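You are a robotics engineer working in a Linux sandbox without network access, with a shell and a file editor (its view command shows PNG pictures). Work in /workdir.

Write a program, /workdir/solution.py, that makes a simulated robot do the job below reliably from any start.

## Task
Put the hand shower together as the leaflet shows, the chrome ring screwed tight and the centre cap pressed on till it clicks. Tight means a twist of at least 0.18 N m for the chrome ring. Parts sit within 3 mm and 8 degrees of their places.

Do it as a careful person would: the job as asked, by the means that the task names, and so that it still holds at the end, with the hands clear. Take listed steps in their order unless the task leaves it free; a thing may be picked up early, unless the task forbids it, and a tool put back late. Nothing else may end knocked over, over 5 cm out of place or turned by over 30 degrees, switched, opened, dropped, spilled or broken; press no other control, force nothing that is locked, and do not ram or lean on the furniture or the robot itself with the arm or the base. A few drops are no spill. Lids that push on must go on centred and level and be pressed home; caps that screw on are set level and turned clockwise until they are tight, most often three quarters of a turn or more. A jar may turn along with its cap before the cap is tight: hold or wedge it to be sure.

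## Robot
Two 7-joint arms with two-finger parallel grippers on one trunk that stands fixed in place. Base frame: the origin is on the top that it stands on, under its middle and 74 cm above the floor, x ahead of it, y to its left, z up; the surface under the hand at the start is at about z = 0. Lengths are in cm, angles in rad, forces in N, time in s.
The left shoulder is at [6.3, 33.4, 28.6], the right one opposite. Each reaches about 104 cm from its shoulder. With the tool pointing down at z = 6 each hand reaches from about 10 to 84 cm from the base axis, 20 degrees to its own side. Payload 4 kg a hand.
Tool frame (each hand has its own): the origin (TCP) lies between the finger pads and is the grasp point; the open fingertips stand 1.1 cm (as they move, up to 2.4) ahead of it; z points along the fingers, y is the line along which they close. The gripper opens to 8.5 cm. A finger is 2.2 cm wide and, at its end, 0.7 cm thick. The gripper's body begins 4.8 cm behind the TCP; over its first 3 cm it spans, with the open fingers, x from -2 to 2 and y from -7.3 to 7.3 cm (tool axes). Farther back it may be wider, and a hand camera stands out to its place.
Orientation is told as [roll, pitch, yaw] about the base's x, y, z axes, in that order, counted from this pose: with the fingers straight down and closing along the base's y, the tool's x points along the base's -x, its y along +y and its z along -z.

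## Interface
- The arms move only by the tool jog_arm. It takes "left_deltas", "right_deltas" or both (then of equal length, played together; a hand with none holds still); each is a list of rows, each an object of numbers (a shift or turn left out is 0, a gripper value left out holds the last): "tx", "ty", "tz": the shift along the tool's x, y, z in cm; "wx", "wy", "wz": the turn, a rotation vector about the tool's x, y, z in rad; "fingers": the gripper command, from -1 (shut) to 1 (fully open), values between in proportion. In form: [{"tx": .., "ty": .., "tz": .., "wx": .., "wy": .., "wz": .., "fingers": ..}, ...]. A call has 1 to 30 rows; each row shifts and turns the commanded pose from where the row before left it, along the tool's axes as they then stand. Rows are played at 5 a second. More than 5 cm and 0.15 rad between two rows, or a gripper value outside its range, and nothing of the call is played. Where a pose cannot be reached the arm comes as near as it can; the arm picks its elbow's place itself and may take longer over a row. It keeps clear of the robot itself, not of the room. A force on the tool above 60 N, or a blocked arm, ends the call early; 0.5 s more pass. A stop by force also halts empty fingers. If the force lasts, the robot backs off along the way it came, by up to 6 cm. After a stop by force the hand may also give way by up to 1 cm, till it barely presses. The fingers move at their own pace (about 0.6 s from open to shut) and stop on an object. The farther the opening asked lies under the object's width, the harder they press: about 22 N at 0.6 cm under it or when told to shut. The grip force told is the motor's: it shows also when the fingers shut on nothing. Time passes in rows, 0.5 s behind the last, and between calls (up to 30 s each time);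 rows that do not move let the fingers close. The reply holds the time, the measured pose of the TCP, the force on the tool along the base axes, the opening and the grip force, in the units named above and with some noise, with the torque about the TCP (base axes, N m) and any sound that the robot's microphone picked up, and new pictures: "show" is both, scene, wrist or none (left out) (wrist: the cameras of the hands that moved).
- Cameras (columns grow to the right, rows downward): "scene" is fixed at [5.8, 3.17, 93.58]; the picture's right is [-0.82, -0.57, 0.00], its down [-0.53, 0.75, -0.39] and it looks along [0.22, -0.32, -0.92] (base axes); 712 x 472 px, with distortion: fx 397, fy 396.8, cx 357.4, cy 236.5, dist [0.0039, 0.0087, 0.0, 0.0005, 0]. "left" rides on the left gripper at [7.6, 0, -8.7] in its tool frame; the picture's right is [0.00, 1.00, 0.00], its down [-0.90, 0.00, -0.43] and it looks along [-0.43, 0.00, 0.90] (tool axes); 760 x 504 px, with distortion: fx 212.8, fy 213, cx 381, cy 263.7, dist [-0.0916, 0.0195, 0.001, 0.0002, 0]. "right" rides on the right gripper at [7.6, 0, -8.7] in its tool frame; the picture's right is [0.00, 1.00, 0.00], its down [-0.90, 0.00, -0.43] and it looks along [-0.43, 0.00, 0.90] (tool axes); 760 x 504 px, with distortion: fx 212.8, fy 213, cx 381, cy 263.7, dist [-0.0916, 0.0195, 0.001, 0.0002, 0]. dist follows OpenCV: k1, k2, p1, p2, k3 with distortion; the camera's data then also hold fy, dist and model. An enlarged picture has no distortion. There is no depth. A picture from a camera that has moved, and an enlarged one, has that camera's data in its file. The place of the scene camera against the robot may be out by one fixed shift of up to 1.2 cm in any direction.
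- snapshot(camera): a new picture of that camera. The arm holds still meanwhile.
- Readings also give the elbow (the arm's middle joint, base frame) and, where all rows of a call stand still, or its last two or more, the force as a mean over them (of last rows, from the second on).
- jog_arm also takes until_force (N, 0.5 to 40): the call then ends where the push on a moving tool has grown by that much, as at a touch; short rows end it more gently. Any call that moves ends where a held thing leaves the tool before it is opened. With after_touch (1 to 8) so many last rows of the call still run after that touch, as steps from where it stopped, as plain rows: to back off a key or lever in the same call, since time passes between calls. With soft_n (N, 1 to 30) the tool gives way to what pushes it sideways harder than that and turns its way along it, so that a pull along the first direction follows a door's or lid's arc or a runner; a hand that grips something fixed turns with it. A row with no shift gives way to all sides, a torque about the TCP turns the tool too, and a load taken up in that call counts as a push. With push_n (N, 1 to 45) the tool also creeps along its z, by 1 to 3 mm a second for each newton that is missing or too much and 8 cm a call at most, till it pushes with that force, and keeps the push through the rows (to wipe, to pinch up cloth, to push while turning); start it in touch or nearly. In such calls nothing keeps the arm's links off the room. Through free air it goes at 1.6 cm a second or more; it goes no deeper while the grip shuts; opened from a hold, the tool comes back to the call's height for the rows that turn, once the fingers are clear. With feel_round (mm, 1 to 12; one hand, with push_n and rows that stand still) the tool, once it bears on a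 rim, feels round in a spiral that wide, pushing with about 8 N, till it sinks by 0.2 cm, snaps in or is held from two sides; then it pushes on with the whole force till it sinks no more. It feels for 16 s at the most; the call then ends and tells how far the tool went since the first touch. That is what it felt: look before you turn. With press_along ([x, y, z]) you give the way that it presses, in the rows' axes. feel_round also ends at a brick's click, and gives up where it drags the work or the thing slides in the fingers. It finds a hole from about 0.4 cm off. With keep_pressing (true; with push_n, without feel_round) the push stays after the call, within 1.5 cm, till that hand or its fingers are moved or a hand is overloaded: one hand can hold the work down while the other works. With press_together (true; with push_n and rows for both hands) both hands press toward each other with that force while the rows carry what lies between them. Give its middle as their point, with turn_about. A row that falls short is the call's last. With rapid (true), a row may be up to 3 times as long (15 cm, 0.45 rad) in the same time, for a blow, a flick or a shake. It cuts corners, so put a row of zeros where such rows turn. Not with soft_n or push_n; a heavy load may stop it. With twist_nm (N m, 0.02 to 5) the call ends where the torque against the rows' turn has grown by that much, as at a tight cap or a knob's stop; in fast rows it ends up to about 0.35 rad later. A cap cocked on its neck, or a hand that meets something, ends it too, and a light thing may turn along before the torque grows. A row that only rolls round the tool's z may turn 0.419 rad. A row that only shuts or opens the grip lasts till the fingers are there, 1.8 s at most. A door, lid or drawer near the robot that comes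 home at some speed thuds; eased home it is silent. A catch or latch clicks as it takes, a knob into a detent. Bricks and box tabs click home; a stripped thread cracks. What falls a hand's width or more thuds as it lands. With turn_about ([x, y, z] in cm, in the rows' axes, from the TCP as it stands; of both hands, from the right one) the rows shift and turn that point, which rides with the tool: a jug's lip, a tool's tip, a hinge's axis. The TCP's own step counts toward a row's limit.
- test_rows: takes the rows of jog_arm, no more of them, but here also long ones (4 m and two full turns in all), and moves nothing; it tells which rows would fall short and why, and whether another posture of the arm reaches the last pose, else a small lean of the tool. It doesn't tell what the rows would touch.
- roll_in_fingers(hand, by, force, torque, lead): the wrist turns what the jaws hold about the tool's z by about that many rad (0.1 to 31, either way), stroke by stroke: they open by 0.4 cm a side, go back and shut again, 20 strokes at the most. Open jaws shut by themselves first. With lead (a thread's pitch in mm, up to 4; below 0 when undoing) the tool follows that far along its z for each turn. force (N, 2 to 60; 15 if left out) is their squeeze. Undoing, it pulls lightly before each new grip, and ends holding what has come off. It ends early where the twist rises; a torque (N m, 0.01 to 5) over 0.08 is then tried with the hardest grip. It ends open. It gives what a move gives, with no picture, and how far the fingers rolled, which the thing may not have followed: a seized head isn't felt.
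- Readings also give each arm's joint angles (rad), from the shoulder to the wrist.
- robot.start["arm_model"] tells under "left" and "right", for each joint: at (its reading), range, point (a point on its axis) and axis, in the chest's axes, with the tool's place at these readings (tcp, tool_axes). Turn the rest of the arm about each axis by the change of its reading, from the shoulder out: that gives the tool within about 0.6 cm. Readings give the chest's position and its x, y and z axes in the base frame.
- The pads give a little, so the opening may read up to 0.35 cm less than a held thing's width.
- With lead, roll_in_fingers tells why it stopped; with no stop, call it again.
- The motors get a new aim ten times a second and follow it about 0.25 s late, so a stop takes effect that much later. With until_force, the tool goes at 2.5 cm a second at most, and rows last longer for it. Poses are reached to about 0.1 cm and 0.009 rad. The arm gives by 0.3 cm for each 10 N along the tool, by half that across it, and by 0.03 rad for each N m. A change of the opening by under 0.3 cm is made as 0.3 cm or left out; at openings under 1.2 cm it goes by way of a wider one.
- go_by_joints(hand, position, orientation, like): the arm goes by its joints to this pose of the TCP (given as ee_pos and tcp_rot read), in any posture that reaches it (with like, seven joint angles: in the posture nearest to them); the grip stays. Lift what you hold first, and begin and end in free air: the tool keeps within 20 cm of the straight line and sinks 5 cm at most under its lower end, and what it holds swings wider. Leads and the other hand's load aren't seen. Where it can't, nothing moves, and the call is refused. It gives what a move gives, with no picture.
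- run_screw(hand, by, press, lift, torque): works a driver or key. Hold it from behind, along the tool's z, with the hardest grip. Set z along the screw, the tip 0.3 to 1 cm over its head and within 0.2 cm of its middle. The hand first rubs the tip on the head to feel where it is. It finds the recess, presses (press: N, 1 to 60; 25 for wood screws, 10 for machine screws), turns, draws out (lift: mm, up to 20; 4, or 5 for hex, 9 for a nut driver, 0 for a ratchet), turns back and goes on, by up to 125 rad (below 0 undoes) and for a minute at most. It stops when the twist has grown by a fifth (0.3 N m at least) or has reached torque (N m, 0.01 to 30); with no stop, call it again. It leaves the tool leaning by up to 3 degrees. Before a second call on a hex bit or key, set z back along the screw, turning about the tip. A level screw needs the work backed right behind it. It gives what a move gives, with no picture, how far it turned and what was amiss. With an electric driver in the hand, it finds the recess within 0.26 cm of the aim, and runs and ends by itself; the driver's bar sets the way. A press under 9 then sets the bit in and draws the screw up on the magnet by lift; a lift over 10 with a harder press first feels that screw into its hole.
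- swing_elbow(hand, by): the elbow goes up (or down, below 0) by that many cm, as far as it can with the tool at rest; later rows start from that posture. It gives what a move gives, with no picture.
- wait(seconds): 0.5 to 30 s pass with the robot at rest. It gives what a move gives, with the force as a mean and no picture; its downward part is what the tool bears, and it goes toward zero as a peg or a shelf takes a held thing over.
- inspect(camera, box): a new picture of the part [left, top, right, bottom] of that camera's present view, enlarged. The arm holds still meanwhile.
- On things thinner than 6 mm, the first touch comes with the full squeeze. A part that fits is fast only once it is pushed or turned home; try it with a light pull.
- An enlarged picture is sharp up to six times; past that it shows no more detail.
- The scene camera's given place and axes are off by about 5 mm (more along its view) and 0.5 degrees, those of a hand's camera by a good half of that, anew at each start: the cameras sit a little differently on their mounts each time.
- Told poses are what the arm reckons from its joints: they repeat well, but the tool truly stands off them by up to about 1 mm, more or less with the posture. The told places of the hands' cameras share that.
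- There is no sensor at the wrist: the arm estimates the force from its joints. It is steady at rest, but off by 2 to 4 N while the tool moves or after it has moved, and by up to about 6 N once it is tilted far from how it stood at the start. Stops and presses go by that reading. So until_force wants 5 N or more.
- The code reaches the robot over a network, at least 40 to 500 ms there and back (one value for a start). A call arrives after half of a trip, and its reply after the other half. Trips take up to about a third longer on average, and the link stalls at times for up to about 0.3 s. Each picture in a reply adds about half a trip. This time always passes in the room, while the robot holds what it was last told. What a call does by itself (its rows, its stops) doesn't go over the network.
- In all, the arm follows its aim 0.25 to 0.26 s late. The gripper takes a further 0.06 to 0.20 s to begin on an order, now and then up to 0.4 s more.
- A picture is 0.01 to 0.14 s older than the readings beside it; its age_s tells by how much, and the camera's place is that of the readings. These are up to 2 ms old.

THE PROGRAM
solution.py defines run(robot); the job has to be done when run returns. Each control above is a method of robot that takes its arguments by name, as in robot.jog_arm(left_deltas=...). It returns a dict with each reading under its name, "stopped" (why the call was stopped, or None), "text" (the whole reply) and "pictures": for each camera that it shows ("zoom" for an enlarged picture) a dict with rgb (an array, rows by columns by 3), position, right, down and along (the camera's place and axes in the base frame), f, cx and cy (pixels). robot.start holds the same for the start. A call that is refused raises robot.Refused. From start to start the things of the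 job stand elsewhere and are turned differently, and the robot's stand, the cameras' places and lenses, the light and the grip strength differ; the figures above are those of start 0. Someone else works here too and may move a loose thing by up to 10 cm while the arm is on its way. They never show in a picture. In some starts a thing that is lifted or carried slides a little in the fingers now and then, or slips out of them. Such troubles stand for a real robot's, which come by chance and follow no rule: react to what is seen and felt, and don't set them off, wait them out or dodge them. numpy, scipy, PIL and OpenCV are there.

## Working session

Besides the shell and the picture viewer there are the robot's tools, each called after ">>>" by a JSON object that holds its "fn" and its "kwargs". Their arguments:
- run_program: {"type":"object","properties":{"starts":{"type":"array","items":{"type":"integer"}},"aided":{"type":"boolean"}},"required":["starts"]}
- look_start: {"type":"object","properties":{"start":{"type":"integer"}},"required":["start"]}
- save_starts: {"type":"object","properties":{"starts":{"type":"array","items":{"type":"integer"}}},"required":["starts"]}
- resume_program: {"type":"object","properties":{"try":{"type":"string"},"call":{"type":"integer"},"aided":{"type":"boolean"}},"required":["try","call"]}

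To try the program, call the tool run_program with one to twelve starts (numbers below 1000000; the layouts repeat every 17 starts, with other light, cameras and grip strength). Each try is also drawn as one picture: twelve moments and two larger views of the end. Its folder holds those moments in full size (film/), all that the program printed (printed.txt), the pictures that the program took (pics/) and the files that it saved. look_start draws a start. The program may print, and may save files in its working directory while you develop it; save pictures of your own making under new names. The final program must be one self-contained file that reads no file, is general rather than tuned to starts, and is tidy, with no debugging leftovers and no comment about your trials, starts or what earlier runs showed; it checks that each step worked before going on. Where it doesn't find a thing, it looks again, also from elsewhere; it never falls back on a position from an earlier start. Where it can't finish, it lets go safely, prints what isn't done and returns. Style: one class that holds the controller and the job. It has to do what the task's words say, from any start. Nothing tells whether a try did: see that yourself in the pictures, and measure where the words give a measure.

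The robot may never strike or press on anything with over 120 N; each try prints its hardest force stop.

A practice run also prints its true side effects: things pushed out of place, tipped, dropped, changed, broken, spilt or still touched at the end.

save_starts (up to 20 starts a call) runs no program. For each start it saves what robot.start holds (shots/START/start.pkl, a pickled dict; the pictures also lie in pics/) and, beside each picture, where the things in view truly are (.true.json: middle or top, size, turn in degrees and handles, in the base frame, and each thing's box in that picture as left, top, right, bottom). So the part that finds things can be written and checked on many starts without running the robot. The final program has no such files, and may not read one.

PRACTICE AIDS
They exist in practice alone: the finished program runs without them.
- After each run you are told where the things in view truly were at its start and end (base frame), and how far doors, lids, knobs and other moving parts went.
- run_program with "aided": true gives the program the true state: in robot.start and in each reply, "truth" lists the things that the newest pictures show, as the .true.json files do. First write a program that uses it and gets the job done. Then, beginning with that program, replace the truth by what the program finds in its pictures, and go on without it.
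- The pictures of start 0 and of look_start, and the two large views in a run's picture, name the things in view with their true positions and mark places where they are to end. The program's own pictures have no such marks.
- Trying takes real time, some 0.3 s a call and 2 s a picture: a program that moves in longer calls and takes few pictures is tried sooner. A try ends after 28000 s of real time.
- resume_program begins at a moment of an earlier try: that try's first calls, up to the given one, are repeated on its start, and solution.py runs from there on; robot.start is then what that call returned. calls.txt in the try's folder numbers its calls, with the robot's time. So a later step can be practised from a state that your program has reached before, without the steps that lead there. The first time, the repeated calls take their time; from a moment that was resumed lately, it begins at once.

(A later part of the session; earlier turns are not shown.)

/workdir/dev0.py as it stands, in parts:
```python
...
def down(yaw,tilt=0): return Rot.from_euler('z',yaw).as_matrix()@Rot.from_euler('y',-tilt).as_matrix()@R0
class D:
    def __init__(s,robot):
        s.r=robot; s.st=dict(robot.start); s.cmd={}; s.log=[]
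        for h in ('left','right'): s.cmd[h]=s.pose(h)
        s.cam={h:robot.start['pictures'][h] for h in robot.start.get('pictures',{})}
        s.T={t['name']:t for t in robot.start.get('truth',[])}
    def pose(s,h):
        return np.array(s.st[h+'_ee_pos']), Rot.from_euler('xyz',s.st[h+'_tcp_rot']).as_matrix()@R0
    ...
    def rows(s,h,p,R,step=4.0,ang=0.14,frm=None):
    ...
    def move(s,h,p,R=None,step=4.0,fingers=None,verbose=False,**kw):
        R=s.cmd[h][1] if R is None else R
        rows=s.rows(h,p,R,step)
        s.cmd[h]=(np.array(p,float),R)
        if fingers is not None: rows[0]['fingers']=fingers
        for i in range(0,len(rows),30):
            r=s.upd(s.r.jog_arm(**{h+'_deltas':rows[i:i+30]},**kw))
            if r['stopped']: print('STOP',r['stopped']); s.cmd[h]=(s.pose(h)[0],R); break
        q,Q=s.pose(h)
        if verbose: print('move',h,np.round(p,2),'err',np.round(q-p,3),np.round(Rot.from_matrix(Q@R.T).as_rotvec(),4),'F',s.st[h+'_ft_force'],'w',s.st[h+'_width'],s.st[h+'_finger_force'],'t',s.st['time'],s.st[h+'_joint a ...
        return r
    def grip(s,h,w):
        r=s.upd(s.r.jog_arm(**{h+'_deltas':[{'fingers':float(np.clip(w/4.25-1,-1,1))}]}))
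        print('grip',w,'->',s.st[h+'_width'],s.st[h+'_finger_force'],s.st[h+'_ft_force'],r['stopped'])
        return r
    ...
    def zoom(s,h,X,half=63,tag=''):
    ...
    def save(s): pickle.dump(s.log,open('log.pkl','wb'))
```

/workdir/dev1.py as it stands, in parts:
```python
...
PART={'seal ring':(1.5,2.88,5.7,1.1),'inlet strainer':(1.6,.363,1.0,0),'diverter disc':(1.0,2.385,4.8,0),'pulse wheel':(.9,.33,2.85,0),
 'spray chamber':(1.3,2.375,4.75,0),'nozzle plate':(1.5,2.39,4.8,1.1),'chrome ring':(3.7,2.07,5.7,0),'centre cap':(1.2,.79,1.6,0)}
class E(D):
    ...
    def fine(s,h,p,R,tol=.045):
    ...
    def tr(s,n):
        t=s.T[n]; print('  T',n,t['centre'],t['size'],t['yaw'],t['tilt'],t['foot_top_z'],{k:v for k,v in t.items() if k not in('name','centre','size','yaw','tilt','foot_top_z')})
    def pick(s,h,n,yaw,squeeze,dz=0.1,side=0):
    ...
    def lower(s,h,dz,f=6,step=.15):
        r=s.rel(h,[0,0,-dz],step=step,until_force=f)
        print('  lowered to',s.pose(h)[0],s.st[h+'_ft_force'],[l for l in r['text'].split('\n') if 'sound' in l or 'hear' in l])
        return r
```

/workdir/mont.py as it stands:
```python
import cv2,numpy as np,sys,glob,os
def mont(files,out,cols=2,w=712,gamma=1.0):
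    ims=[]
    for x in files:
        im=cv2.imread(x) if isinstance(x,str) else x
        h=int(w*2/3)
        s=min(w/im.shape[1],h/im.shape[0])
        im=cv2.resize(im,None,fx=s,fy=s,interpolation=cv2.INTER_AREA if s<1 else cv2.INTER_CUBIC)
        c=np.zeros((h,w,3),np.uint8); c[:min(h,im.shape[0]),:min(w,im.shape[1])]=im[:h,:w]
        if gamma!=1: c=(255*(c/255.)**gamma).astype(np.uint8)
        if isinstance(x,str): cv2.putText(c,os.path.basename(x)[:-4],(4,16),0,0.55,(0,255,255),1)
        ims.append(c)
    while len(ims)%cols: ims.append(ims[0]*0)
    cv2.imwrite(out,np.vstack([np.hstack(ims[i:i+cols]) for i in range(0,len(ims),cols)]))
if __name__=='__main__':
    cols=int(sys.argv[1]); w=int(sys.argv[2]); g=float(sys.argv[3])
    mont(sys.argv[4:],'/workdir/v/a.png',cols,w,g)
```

>>> {"fn": "run_program", "kwargs": {"starts": [5], "aided": true}}

```text
start 5: the program ran to its end; ended at 105 s after 89 calls; force stops 0; side effects: none; picture: runs/011_start5/film.png
truly, at the start (base frame, cm): shower handle middle [45.1, -11.6, 3.4], turned -6.0 degrees; seal ring middle [14.0, 6.0, 1.3], turned 0.0 degrees; inlet strainer middle [49.5, 10.1, 0.8], turned 117.0 degrees; diverter disc middle [28.4, -2.7, 0.5], turned 125.0 degrees; pulse wheel middle [40.5, 12.1, 0.5], turned 152.0 degrees; spray chamber middle [58.6, -1.7, 0.7], turned -94.0 degrees; nozzle plate middle [22.3, 6.6, 1.4], turned 2.0 degrees; chrome ring middle [60.8, 12.4, 1.8], turned -104.0 degrees; centre cap middle [61.8, -13.4, 0.6], turned 56.0 degrees; leaflet middle [45.9, 28.9, 13.3], turned 4.0 degrees
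truly, at the end (base frame, cm): 
move left [35 30 35] err [-0.06 -0.01 -0.03] [-0.002 -0.002 -0.   ] F [0.0, 0.2, 0.3] w 8.51 0.1 t 1.8 [-0.274, -0.04, -0.353, 1.758, -0.016, 1.421, 3.067]
===  5.5
  fine 0 [ 0.02  0.   -0.01]
grip 5.5 -> 5.55 0.4 [0.2, 0.9, 1.2] None
5.51 0.5
  T seal ring [14.0, 6.0, 1.3] [5.7, 5.7, 0.4] 0.0 0 [1.1, 1.5] {}
5.51 0.1
grip 7 -> 7.03 0.6 [0.5, 0.1, 0.7] None
  T seal ring [14.0, 4.5, 3.0] [5.7, 5.7, 0.4] -2.0 134 [0.8, 5.3] {}
===  5.0
  fine 0 [ 0.02 -0.02 -0.07]
grip 5.0 -> 5.0 0.1 [0.0, 0.6, 0.2] None
5.0 0.2
  T seal ring [14.0, 3.6, 0.9] [5.7, 5.7, 0.4] -1.0 166 [0.0, 1.8] {}
5.03 0.0
grip 7 -> 6.99 0.0 [1.4, 0.3, 1.1] None
  T seal ring [14.0, 3.6, 0.9] [5.7, 5.7, 0.4] -1.0 166 [0.0, 1.8] {}
===  4.2
  fine 0 [ 0.02  0.06 -0.03]
grip 4.2 -> 4.22 0.1 [1.1, -0.5, -0.7] None
4.22 0.0
  T seal ring [14.1, 2.8, 0.9] [5.7, 5.7, 0.4] 0.0 166 [0.0, 1.8] {}
4.22 0.1
grip 7 -> 6.99 0.1 [0.0, -0.2, 0.6] None
  T seal ring [14.1, 2.8, 0.9] [5.7, 5.7, 0.4] 0.0 166 [0.0, 1.8] {}
===  3.2
  fine 1 [ 0.06 -0.04  0.01]
grip 3.2 -> 3.18 0.0 [-0.2, -0.9, -0.2] None
3.18 0.0
  T seal ring [14.0, 1.6, 0.9] [5.7, 5.7, 0.4] -1.0 166 [0.0, 1.8] {}
3.18 0.1
grip 7 -> 6.99 0.0 [0.8, 0.1, 0.5] None
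  T seal ring [14.0, 1.5, 0.9] [5.7, 5.7, 0.4] 0.0 166 [0.0, 1.8] {}
===  0
  fine 0 [ 0.02  0.04 -0.08]
grip 0 -> 0.59 32.6 [0.5, -0.1, -0.2] None
0.59 32.5
  T seal ring [14.0, -1.0, 2.9] [5.7, 5.7, 0.4] -2.0 171 [2.2, 3.7] {}
0.59 33.0
grip 7 -> 6.99 0.0 [0.2, 0.5, 1.1] None
  T seal ring [14.0, -1.1, 1.0] [5.7, 5.7, 0.4] -2.0 171 [0.3, 1.7] {}
grip 0 -> 0.0 26.8 [2.0, -0.7, -1.5] None
  circ [ 37.1   -10.736   2.88 ] 2.495 0.0033
  circ [ 37.158 -10.46    2.88 ] 2.509 0.0241
tip z 6.2 above tip 0.5 pushed 0.03 finger thickness 0.51
  circ [ 37.463 -10.498   2.88 ] 2.528 0.0212
tip z 5.7 above tip 1.0 pushed 0.31 finger thickness 1.0
  circ [ 37.648 -10.761   2.88 ] 2.496 0.0018
tip z 5 above tip 1.7000000000000002 pushed 0.21 finger thickness 1.26
  circ [ 37.564 -10.562   2.88 ] 2.521 0.027
tip z 4 above tip 2.7 pushed -0.1 finger thickness 1.19
  circ [ 37.662 -10.793   2.88 ] 2.501 0.0024
tip z 3 above tip 3.7 pushed 0.12 finger thickness 1.84
```

```bash
cd /workdir; R=$(ls -d runs/* | tail -1); grep -v -E "^move|circ" $R/printed.txt | head -16| cut -c1-150;  python3 mont.py 5 310 0.7 $(ls $R/pics/*zoom.png | head -10)
```

```text
===  5.5
  fine 0 [ 0.02  0.   -0.01]
grip 5.5 -> 5.55 0.4 [0.2, 0.9, 1.2] None
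5.51 0.5
  T seal ring [14.0, 6.0, 1.3] [5.7, 5.7, 0.4] 0.0 0 [1.1, 1.5] {}
5.51 0.1
grip 7 -> 7.03 0.6 [0.5, 0.1, 0.7] None
  T seal ring [14.0, 4.5, 3.0] [5.7, 5.7, 0.4] -2.0 134 [0.8, 5.3] {}
===  5.0
  fine 0 [ 0.02 -0.02 -0.07]
grip 5.0 -> 5.0 0.1 [0.0, 0.6, 0.2] None
5.0 0.2
  T seal ring [14.0, 3.6, 0.9] [5.7, 5.7, 0.4] -1.0 166 [0.0, 1.8] {}
5.03 0.0
grip 7 -> 6.99 0.0 [1.4, 0.3, 1.1] None
  T seal ring [14.0, 3.6, 0.9] [5.7, 5.7, 0.4] -1.0 166 [0.0, 1.8] {}
```

View /workdir/v/a.png

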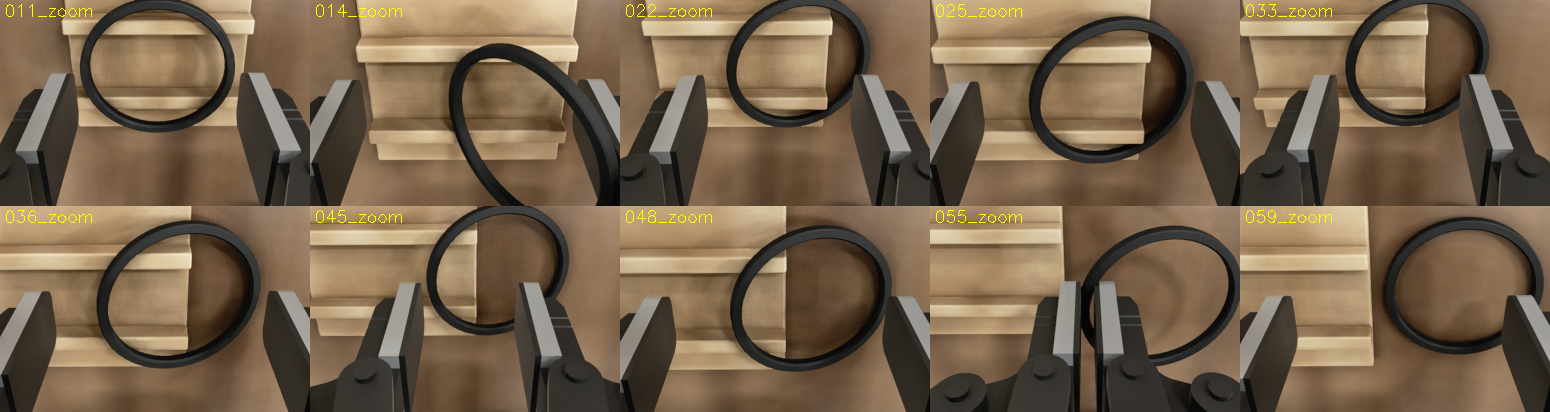

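```bash
cd /workdir; cat > solution.py <<'EOF'
import sys; sys.path.insert(0,'/workdir')
from dev1 import *
def run(robot):
    d=E(robot); h='right'
    d.move('left',[35,30,35],down(0),verbose=True)
    t=d.T['shower handle']; a=np.radians(t['yaw']); u=np.array([np.cos(a),np.sin(a),0]); head=np.array(t['centre'])-8.05*u; head[2]=2.88
    def look(z=2.88,r=2.5,pol=-1):
        nonlocal head
        t=d.T['shower handle']; a=np.radians(t['yaw']); u=np.array([np.cos(a),np.sin(a),0]); head=np.array(t['centre'])-8.05*u
        head[2]=z
        head=d.top(h,head,r,yaw,14,pol,half=55,tag='head')
    def put(n,off,target,seat,z0,yaw,w=None):
        top,r,w0,bot=PART[n]; R=down(yaw); w=w or w0+1
        p=np.array([target[0],target[1],z0+top-bot])-R@off
        d.move(h,[p[0],p[1],13],R)
        d.fine(h,p,R)
        d.zoom(h,[*target[:2],z0],85,n+' above')
        d.lower(h,z0-seat+.2)
        print('  bottom at',(d.pose(h)[0]+R@off)[2]-top+bot)
        d.zoom(h,[*target[:2],seat],85,n+' down'); d.tr(n)
        d.grip(h,w)
        d.move(h,[p[0],p[1],13],R)
        d.zoom(h,[*target[:2],seat],55,n+' left'); d.tr(n); d.tr('shower handle')
    d.move(h,[20,0,13],down(-1.57))
    yaw=-3.14
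    off=d.pick(h,'seal ring',yaw,.57,dz=.05,side=2.6)
    yaw=-1.57
    look()
    put('seal ring',off,head,2.3,3.2,yaw,1.22)
    yaw=-1.2
    off=d.pick(h,'inlet strainer',yaw,.5,dz=.8)
    yaw=a-3.14
    look()
    put('inlet strainer',off,head-1.35*u,2.0,3.2,yaw)
    dy=np.radians(d.T['diverter disc']['yaw'])
    yaw=dy-2*np.pi+1.5
    off=d.pick(h,'diverter disc',yaw,.6)
    yaw=a+1.5-2*np.pi
    for y in (-3.3,yaw): d.move(h,[*head[:2],14],down(y))
    look()
    put('diverter disc',off,head,2.88,7,yaw)
    for y in (-3.3,-2): d.move(h,[*head[:2],14],down(y))
    yaw=np.radians(d.T['pulse wheel']['yaw']+22.5-45*6)
    off=d.pick(h,'pulse wheel',yaw,.6)
    yaw=-2
    d.move(h,[*head[:2],14],down(yaw))
    look(3.88,2.385,0)
    put('pulse wheel',off,head,3.88,7,yaw)
    off=d.pick(h,'spray chamber',-1.5,.6)
    d.move(h,[*head[:2],14],down(yaw))
    look(3.88,2.385,0)
    put('spray chamber',off,head,3.88,7,yaw)
    off=d.pick(h,'nozzle plate',-1.57,.6,dz=.05)
    d.move(h,[*head[:2],14],down(yaw))
    look(5.18,2.375,0)
    put('nozzle plate',off,head,5.18,7,yaw)
    off=d.pick(h,'chrome ring',-1.2,.6,dz=1.5)
    d.move(h,[*head[:2],14],down(yaw))
    look(5.6,2.39,0)
    d.save()
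EOF
```

```text
(no output)
```

>>> {"fn": "run_program", "kwargs": {"starts": [5], "aided": true}}

```text
start 5: the program ran to its end; ended at 166 s after 150 calls; force stops 0; side effects: shower bezel is still touched; picture: runs/012_start5/film.png
truly, at the start (base frame, cm): shower handle middle [45.1, -11.6, 3.4], turned -6.0 degrees; seal ring middle [14.0, 6.0, 1.3], turned 0.0 degrees; inlet strainer middle [49.5, 10.1, 0.8], turned 117.0 degrees; diverter disc middle [28.4, -2.7, 0.5], turned 125.0 degrees; pulse wheel middle [40.5, 12.1, 0.5], turned 152.0 degrees; spray chamber middle [58.6, -1.7, 0.7], turned -94.0 degrees; nozzle plate middle [22.3, 6.6, 1.4], turned 2.0 degrees; chrome ring middle [60.8, 12.4, 1.8], turned -104.0 degrees; centre cap middle [61.8, -13.4, 0.6], turned 56.0 degrees; leaflet middle [45.9, 28.9, 13.3], turned 4.0 degrees
truly, at the end (base frame, cm): shower handle middle [44.8, -11.6, 3.4], turned -5.0 degrees; seal ring middle [36.8, -10.9, 2.2], turned 91.0 degrees; diverter disc middle [36.8, -10.9, 4.3], turned 0.0 degrees; pulse wheel middle [36.8, -10.9, 5.3], turned 133.0 degrees; spray chamber middle [36.8, -10.9, 5.5], turned -122.0 degrees; nozzle plate middle [36.8, -10.9, 6.4], turned -24.0 degrees; chrome ring middle [33.5, -18.1, 12.3], turned -150.0 degrees; centre cap middle [61.8, -13.4, 0.6], turned 56.0 degrees; leaflet middle [45.9, 28.9, 13.3], turned 4.0 degrees
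 [36.8, -10.8, 7.0] [3.0, 3.0, 0.9] 133.0 0 [6.5, 7.4] {}
grip 3.85 -> 3.85 0.1 [1.4, -0.6, -0.4] None
  T pulse wheel [36.8, -10.8, 5.3] [3.0, 3.0, 0.9] 133.0 5 [4.7, 5.9] {}
  T shower handle [44.8, -11.6, 3.4] [21.9, 5.8, 6.7] -6.0 0 [0.0, 6.7] {}
  circ [58.619 -1.62   1.3  ] 2.392 0.0026
  fine 0 [0.05 0.01 0.05]
grip 4.15 -> 4.77 33.7 [0.7, -0.4, 0.1] None
  circ [58.562 -1.567  1.3  ] 2.38 0.0046
  off [ 0.074 -0.014  0.91 ]
  circ [58.571 -1.476 12.07 ] 2.376 0.0057
  off [0.123 0.02  0.91 ]
  T spray chamber [58.6, -1.6, 11.4] [4.6, 4.6, 1.3] -94.0 0 [10.8, 12.1] {}
  circ [ 36.818 -10.71    3.88 ] 2.428 0.0015
  fine 4 [ 0.05 -0.07 -0.  ]
STOP stopped in row 14 (right hand): the force on the tool changed by as much as was asked; the commanded pose now lies on the row's line, as far along as the tool got
  lowered to [ 36.85 -10.76   7.73] [0.5, -0.7, -0.1] []
  bottom at 5.520026757530883
  T spray chamber [36.8, -10.8, 6.2] [4.6, 4.6, 1.3] -123.0 0 [5.5, 6.8] {}
grip 5.75 -> 5.77 0.0 [0.8, -0.4, -0.2] None
  T spray chamber [36.8, -10.9, 5.5] [4.6, 4.6, 1.3] -122.0 5 [4.6, 6.4] {}
  T shower handle [44.8, -11.6, 3.4] [21.9, 5.8, 6.7] -5.0 0 [0.0, 6.7] {}
  circ [22.336  6.638  1.5  ] 2.404 0.0022
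  fine 1 [-0.04 -0.   -0.03]
grip 4.2 -> 4.66 20.1 [0.8, -1.2, 0.3] None
  circ [22.385  6.658  1.5  ] 2.403 0.0056
  off [0.018 0.021 1.84 ]
  circ [22.286  6.55  11.18 ] 2.379 0.0038
  off [-0.05   0.002  1.84 ]
  T nozzle plate [22.3, 6.5, 11.0] [4.6, 4.6, 0.5] 2.0 0 [10.8, 11.3] {}
  circ [ 36.841 -10.873   5.18 ] 2.374 0.0235
  fine 0 [ 0.01  0.02 -0.03]
STOP stopped in row 9 (right hand): the force on the tool changed by as much as was asked; the commanded pose now lies on the row's line, as far along as the tool got
  lowered to [ 36.79 -10.79   8.45] [1.6, 0.2, 1.1] []
  bottom at 6.210053629311538
  T nozzle plate [36.7, -10.9, 6.5] [4.6, 4.6, 0.5] -22.0 2 [6.1, 6.8] {}
grip 5.8 -> 5.81 0.0 [1.2, -1.0, 0.1] None
  T nozzle plate [36.8, -10.9, 6.4] [4.6, 4.6, 0.5] -24.0 5 [5.9, 6.9] {}
  T shower handle [44.8, -11.6, 3.4] [21.9, 5.8, 6.7] -5.0 0 [0.0, 6.7] {}
  circ [60.829 12.514  3.7  ] 2.067 0.0016
  fine 2 [0.03 0.07 0.  ]
grip 5.1000000000000005 -> 5.81 33.9 [1.0, -0.8, 0.0] None
  circ [60.765 12.56   3.7  ] 2.075 0.0073
  off [ 0.047 -0.009 -0.19 ]
  circ [60.782 12.422 13.11 ] 2.067 0.0047
  off [ 0.059 -0.008 -0.19 ]
  T chrome ring [60.8, 12.3, 11.3] [5.7, 5.7, 3.7] -104.0 0 [9.4, 13.1] {}
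  circ [ 36.786 -10.849   5.6  ] 2.379 0.0243
```

```bash
cd /workdir; R=$(ls -d runs/* | tail -1); grep -v -E "^move|circ|fine" $R/printed.txt | cut -c1-150 | head -42;  python3 mont.py 7 270 0.7 $R/pics/*zoom.png; tail -2 $R/calls.txt
```

```text
grip 0.0 -> 0.52 32.7 [0.1, 0.4, 0.5] None
  off [ 0.043 -2.577  2.155]
  off [ 0.088 -2.577  2.155]
  T seal ring [14.0, 6.0, 10.7] [5.7, 5.7, 0.4] 1.0 0 [10.5, 10.9] {}
STOP stopped in row 6 (right hand): the force on the tool changed by as much as was asked; the commanded pose now lies on the row's line, as far along
  lowered to [ 39.75 -10.8    5.42] [0.8, 0.1, 2.2] []
  bottom at 2.8649236113082623
  T seal ring [37.1, -10.8, 3.1] [5.7, 5.7, 0.4] 91.0 1 [2.8, 3.3] {}
grip 1.22 -> 1.18 0.1 [0.8, -0.5, 0.3] None
  T seal ring [36.8, -10.8, 2.2] [5.7, 5.7, 0.4] 91.0 0 [2.0, 2.4] {}
  T shower handle [44.8, -11.6, 3.4] [21.9, 5.8, 6.7] -6.0 0 [0.0, 6.7] {}
grip 0.5 -> 1.0 21.6 [1.4, -0.3, -0.7] None
  off [0.002 0.017 1.65 ]
  off [1.80e-02 1.00e-03 1.65e+00]
  T inlet strainer [49.5, 10.1, 10.5] [1.0, 1.0, 1.6] 118.0 0 [9.6, 11.3] {}
STOP stopped in row 6 (right hand): the force on the tool changed by as much as was asked; the commanded pose now lies on the row's line, as far along
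  lowered to [ 35.56 -10.59   6.14] [0.9, 0.4, 0.1] []
  bottom at 2.88994232736663
  T inlet strainer [35.5, -10.6, 3.7] [1.0, 1.0, 1.6] 1.0 0 [2.9, 4.6] {}
grip 2.0 -> 2.0 0.0 [0.9, 0.6, -0.1] None
  T inlet strainer [35.5, -10.6, 3.1] [1.0, 1.0, 1.6] 5.0 0 [2.3, 4.0] {}
  T shower handle [44.8, -11.6, 3.4] [21.9, 5.8, 6.7] -6.0 0 [0.0, 6.7] {}
grip 4.2 -> 4.77 26.1 [0.0, 0.0, -0.3] None
  off [ 0.035 -0.036  1.25 ]
  off [ 0.071 -0.071  1.25 ]
  T diverter disc [28.3, -2.7, 11.2] [4.8, 4.8, 1.0] 125.0 0 [10.7, 11.7] {}
STOP stopped in row 6 (right hand): the force on the tool changed by as much as was asked; the commanded pose now lies on the row's line, as far along
  lowered to [ 36.79 -10.71   8.87] [0.4, -0.4, 1.2] []
  bottom at 6.619999999999999
  T diverter disc [36.8, -10.7, 7.1] [4.8, 4.8, 1.0] -6.0 0 [6.6, 7.6] {}
grip 5.8 -> 5.77 0.1 [0.2, -0.6, 0.2] None
  T diverter disc [36.8, -10.7, 4.3] [4.8, 4.8, 1.0] 0.0 5 [3.6, 5.1] {}
  T shower handle [44.8, -11.5, 3.4] [21.9, 5.8, 6.7] -6.0 0 [0.0, 6.7] {}
grip 2.25 -> 2.85 26.8 [0.5, -1.6, 0.2] None
  off [ 0.052 -0.007  1.58 ]
  off [-0.015  0.032  1.58 ]
  T pulse wheel [40.5, 12.3, 11.0] [3.0, 3.0, 0.9] 152.0 0 [10.5, 11.4] {}
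STOP stopped in row 6 (right hand): the force on the tool changed by as much as was asked; the commanded pose now lies on the row's line, as far along
  lowered to [ 36.88 -10.72   9.02] [1.5, -0.5, -0.6] []
  bottom at 6.539999999999999
  T pulse wheel [36.8, -10.8, 7.0] [3.0, 3.0, 0.9] 133.0 0 [6.5, 7.4] {}
grip 3.85 -> 3.85 0.1 [1.4, -0.6, -0.4] None
149 165.5 s jog_arm
150 165.6 s inspect
```

View /workdir/v/a.png

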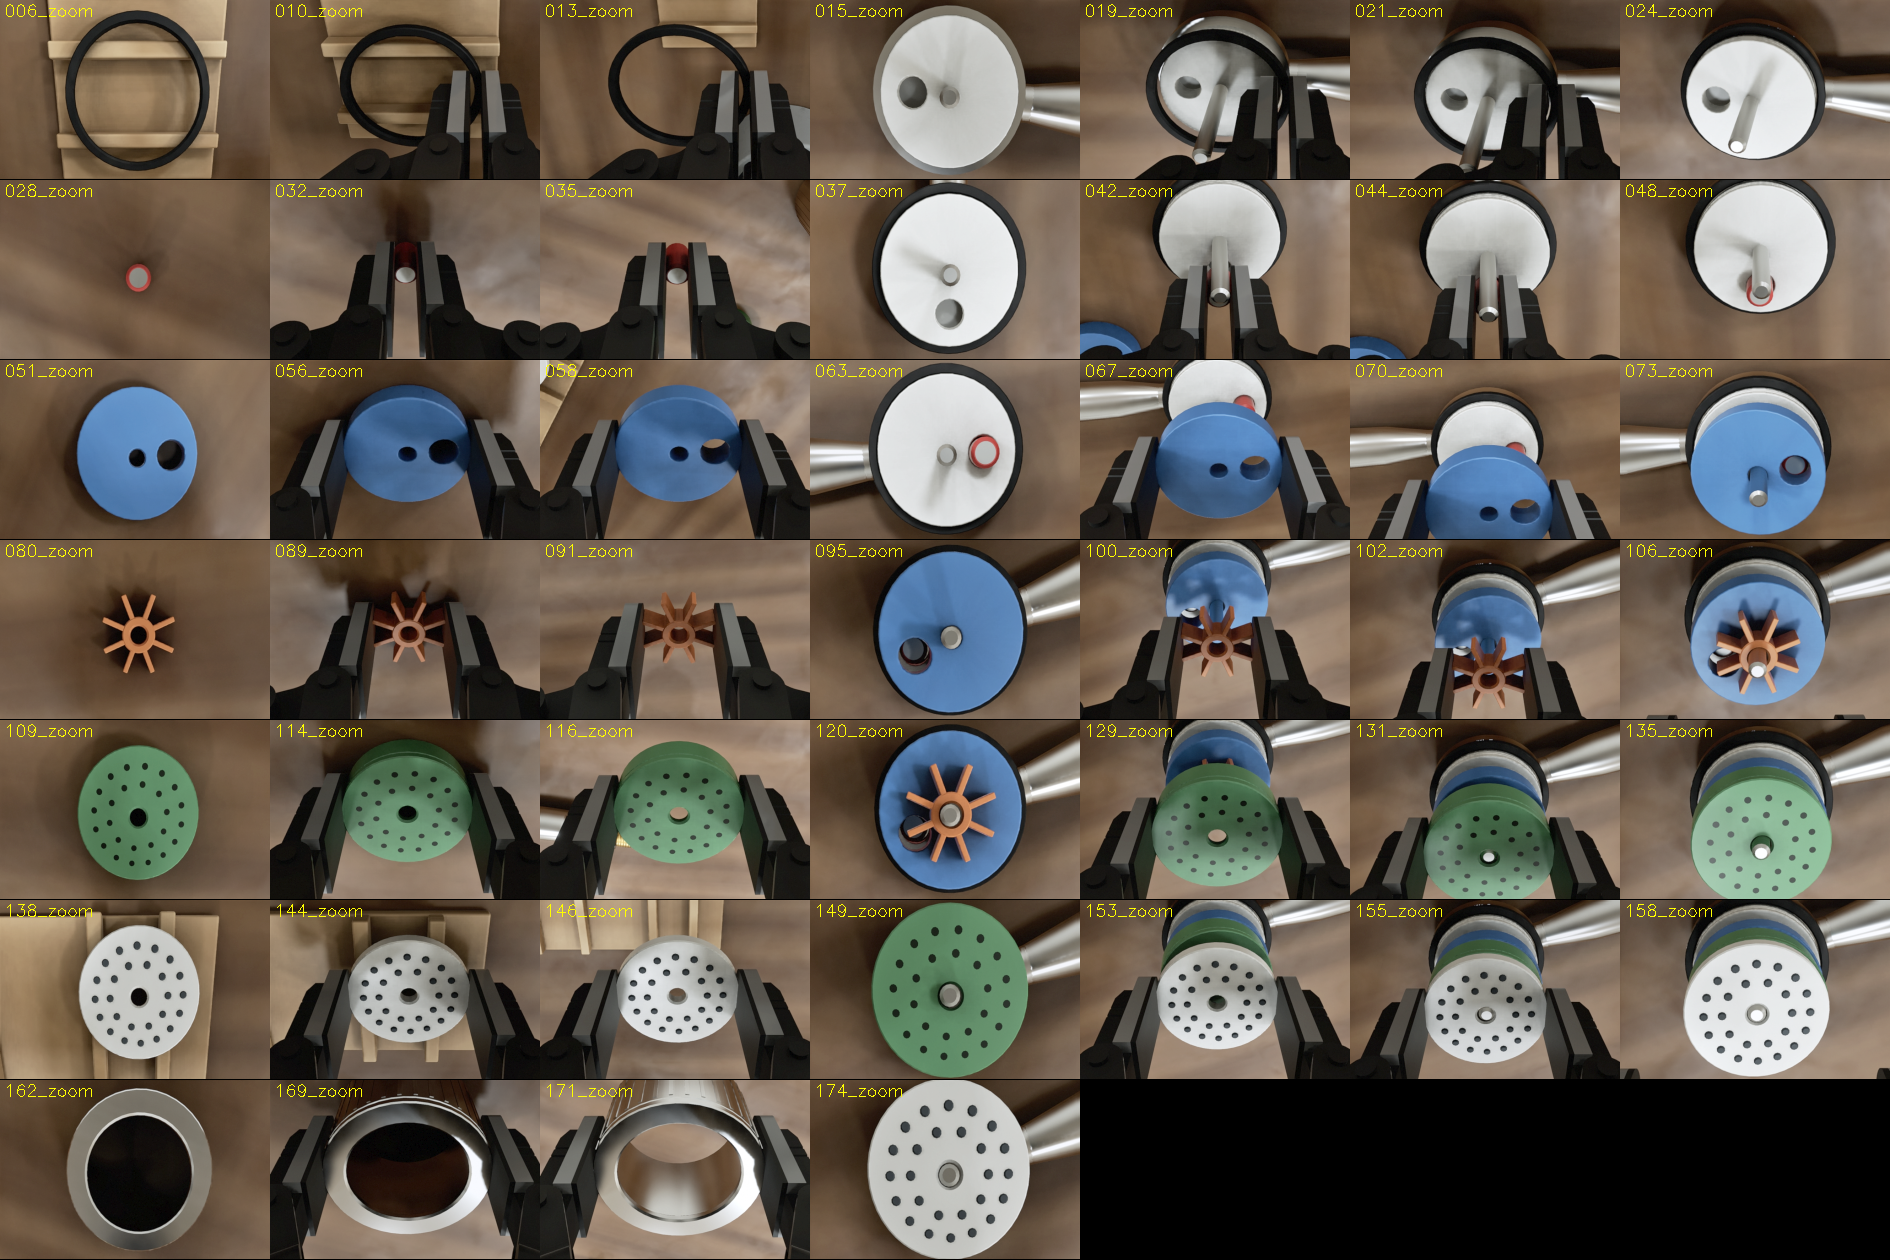

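```bash
cd /workdir; python3 - <<'EOF'
s=open('dev0.py').read()
s=s.replace("s.cam={h:robot.start['pictures'][h] for h in robot.start.get('pictures',{})}","s.cam=pickle.load(open('/workdir/shots/5/start.pkl','rb'))['pictures']")
s=s.replace("        if fingers is not None: rows[0]['fingers']=fingers\n","        if fingers is not None: rows[0]['fingers']=fingers\n        if not kw: rows.append({})\n")
open('dev0.py','w').write(s)
EOF
awk '{printf "%s:%s:%s ",$1,$2,substr($4,1,3)}' runs/012_start5/calls.txt | cut -c1-1100; grep -n -B12 -A3 "bottom at 6.61" runs/012_start5/printed.txt | cut -c1-130
```

```text
1:1.8:jog 2:4.8:jog 3:7.8:jog 4:9.1:jog 5:9.2:ins 6:10.5:jog 7:11.3:jog 8:12.6:jog 9:12.7:ins 10:14.1:jog 11:14.2:ins 12:17.4:jog 13:17.5:ins 14:18.9:jog 15:19.9:jog 16:20.0:ins 17:21.8:jog 18:21.9:ins 19:23.5:jog 20:24.5:jog 21:24.6:ins 22:26.6:jog 23:27.9:jog 24:28.1:ins 25:29.2:jog 26:30.1:jog 27:31.3:jog 28:31.4:ins 29:33.5:jog 30:33.6:ins 31:38.0:jog 32:38.1:ins 33:40.0:jog 34:41.0:jog 35:41.8:jog 36:41.9:ins 37:43.6:jog 38:43.8:ins 39:44.8:jog 40:46.6:jog 41:46.7:ins 42:48.4:jog 43:49.6:jog 44:49.7:ins 45:51.0:jog 46:51.9:jog 47:53.1:jog 48:53.2:ins 49:54.5:jog 50:54.6:ins 51:56.3:jog 52:59.5:jog 53:61.2:jog 54:61.4:ins 55:62.6:jog 56:63.4:jog 57:64.2:jog 58:64.4:ins 59:66.1:jog 60:66.3:ins 61:67.3:jog 62:69.1:jog 63:69.2:ins 64:72.3:jog 65:74.9:jog 66:77.4:jog 67:79.4:jog 68:79.5:ins 69:81.5:jog 70:82.3:jog 71:83.9:jog 72:84.7:jog 73:85.5:jog 74:86.3:jog 75:87.5:jog 76:87.6:ins 77:88.9:jog 78:89.0:ins 79:91.0:jog 80:92.0:jog 81:92.1:ins 82:94.0:jog 83:95.6:jog 84:96.4:jog 85:96.5:ins 86:98.3:jog 87:98.4:ins 88:99.5:jog 89:101.0:jog 90:101.2:ins 91:103.8:jog 92:105.7:jog 93:105
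36-  circ [28.37  -2.621  1.   ] 2.389 0.0013
37-  fine 0 [0.04 0.03 0.02]
38-grip 4.2 -> 4.77 26.1 [0.0, 0.0, -0.3] None
39-  circ [28.351 -2.551  1.   ] 2.378 0.0063
40-  off [ 0.035 -0.036  1.25 ]
41-  circ [28.415 -2.563 11.75 ] 2.373 0.0107
42-  off [ 0.071 -0.071  1.25 ]
43-  T diverter disc [28.3, -2.7, 11.2] [4.8, 4.8, 1.0] 125.0 0 [10.7, 11.7] {}
44-  circ [ 36.795 -10.716   2.88 ] 2.517 0.0029
45-  fine 1 [-0.02  0.02 -0.05]
46-STOP stopped in row 6 (right hand): the force on the tool changed by as much as was asked; the commanded pose now lies on the r
47-  lowered to [ 36.79 -10.71   8.87] [0.4, -0.4, 1.2] []
48:  bottom at 6.619999999999999
49-  T diverter disc [36.8, -10.7, 7.1] [4.8, 4.8, 1.0] -6.0 0 [6.6, 7.6] {}
50-grip 5.8 -> 5.77 0.1 [0.2, -0.6, 0.2] None
51-  T diverter disc [36.8, -10.7, 4.3] [4.8, 4.8, 1.0] 0.0 5 [3.6, 5.1] {}
```

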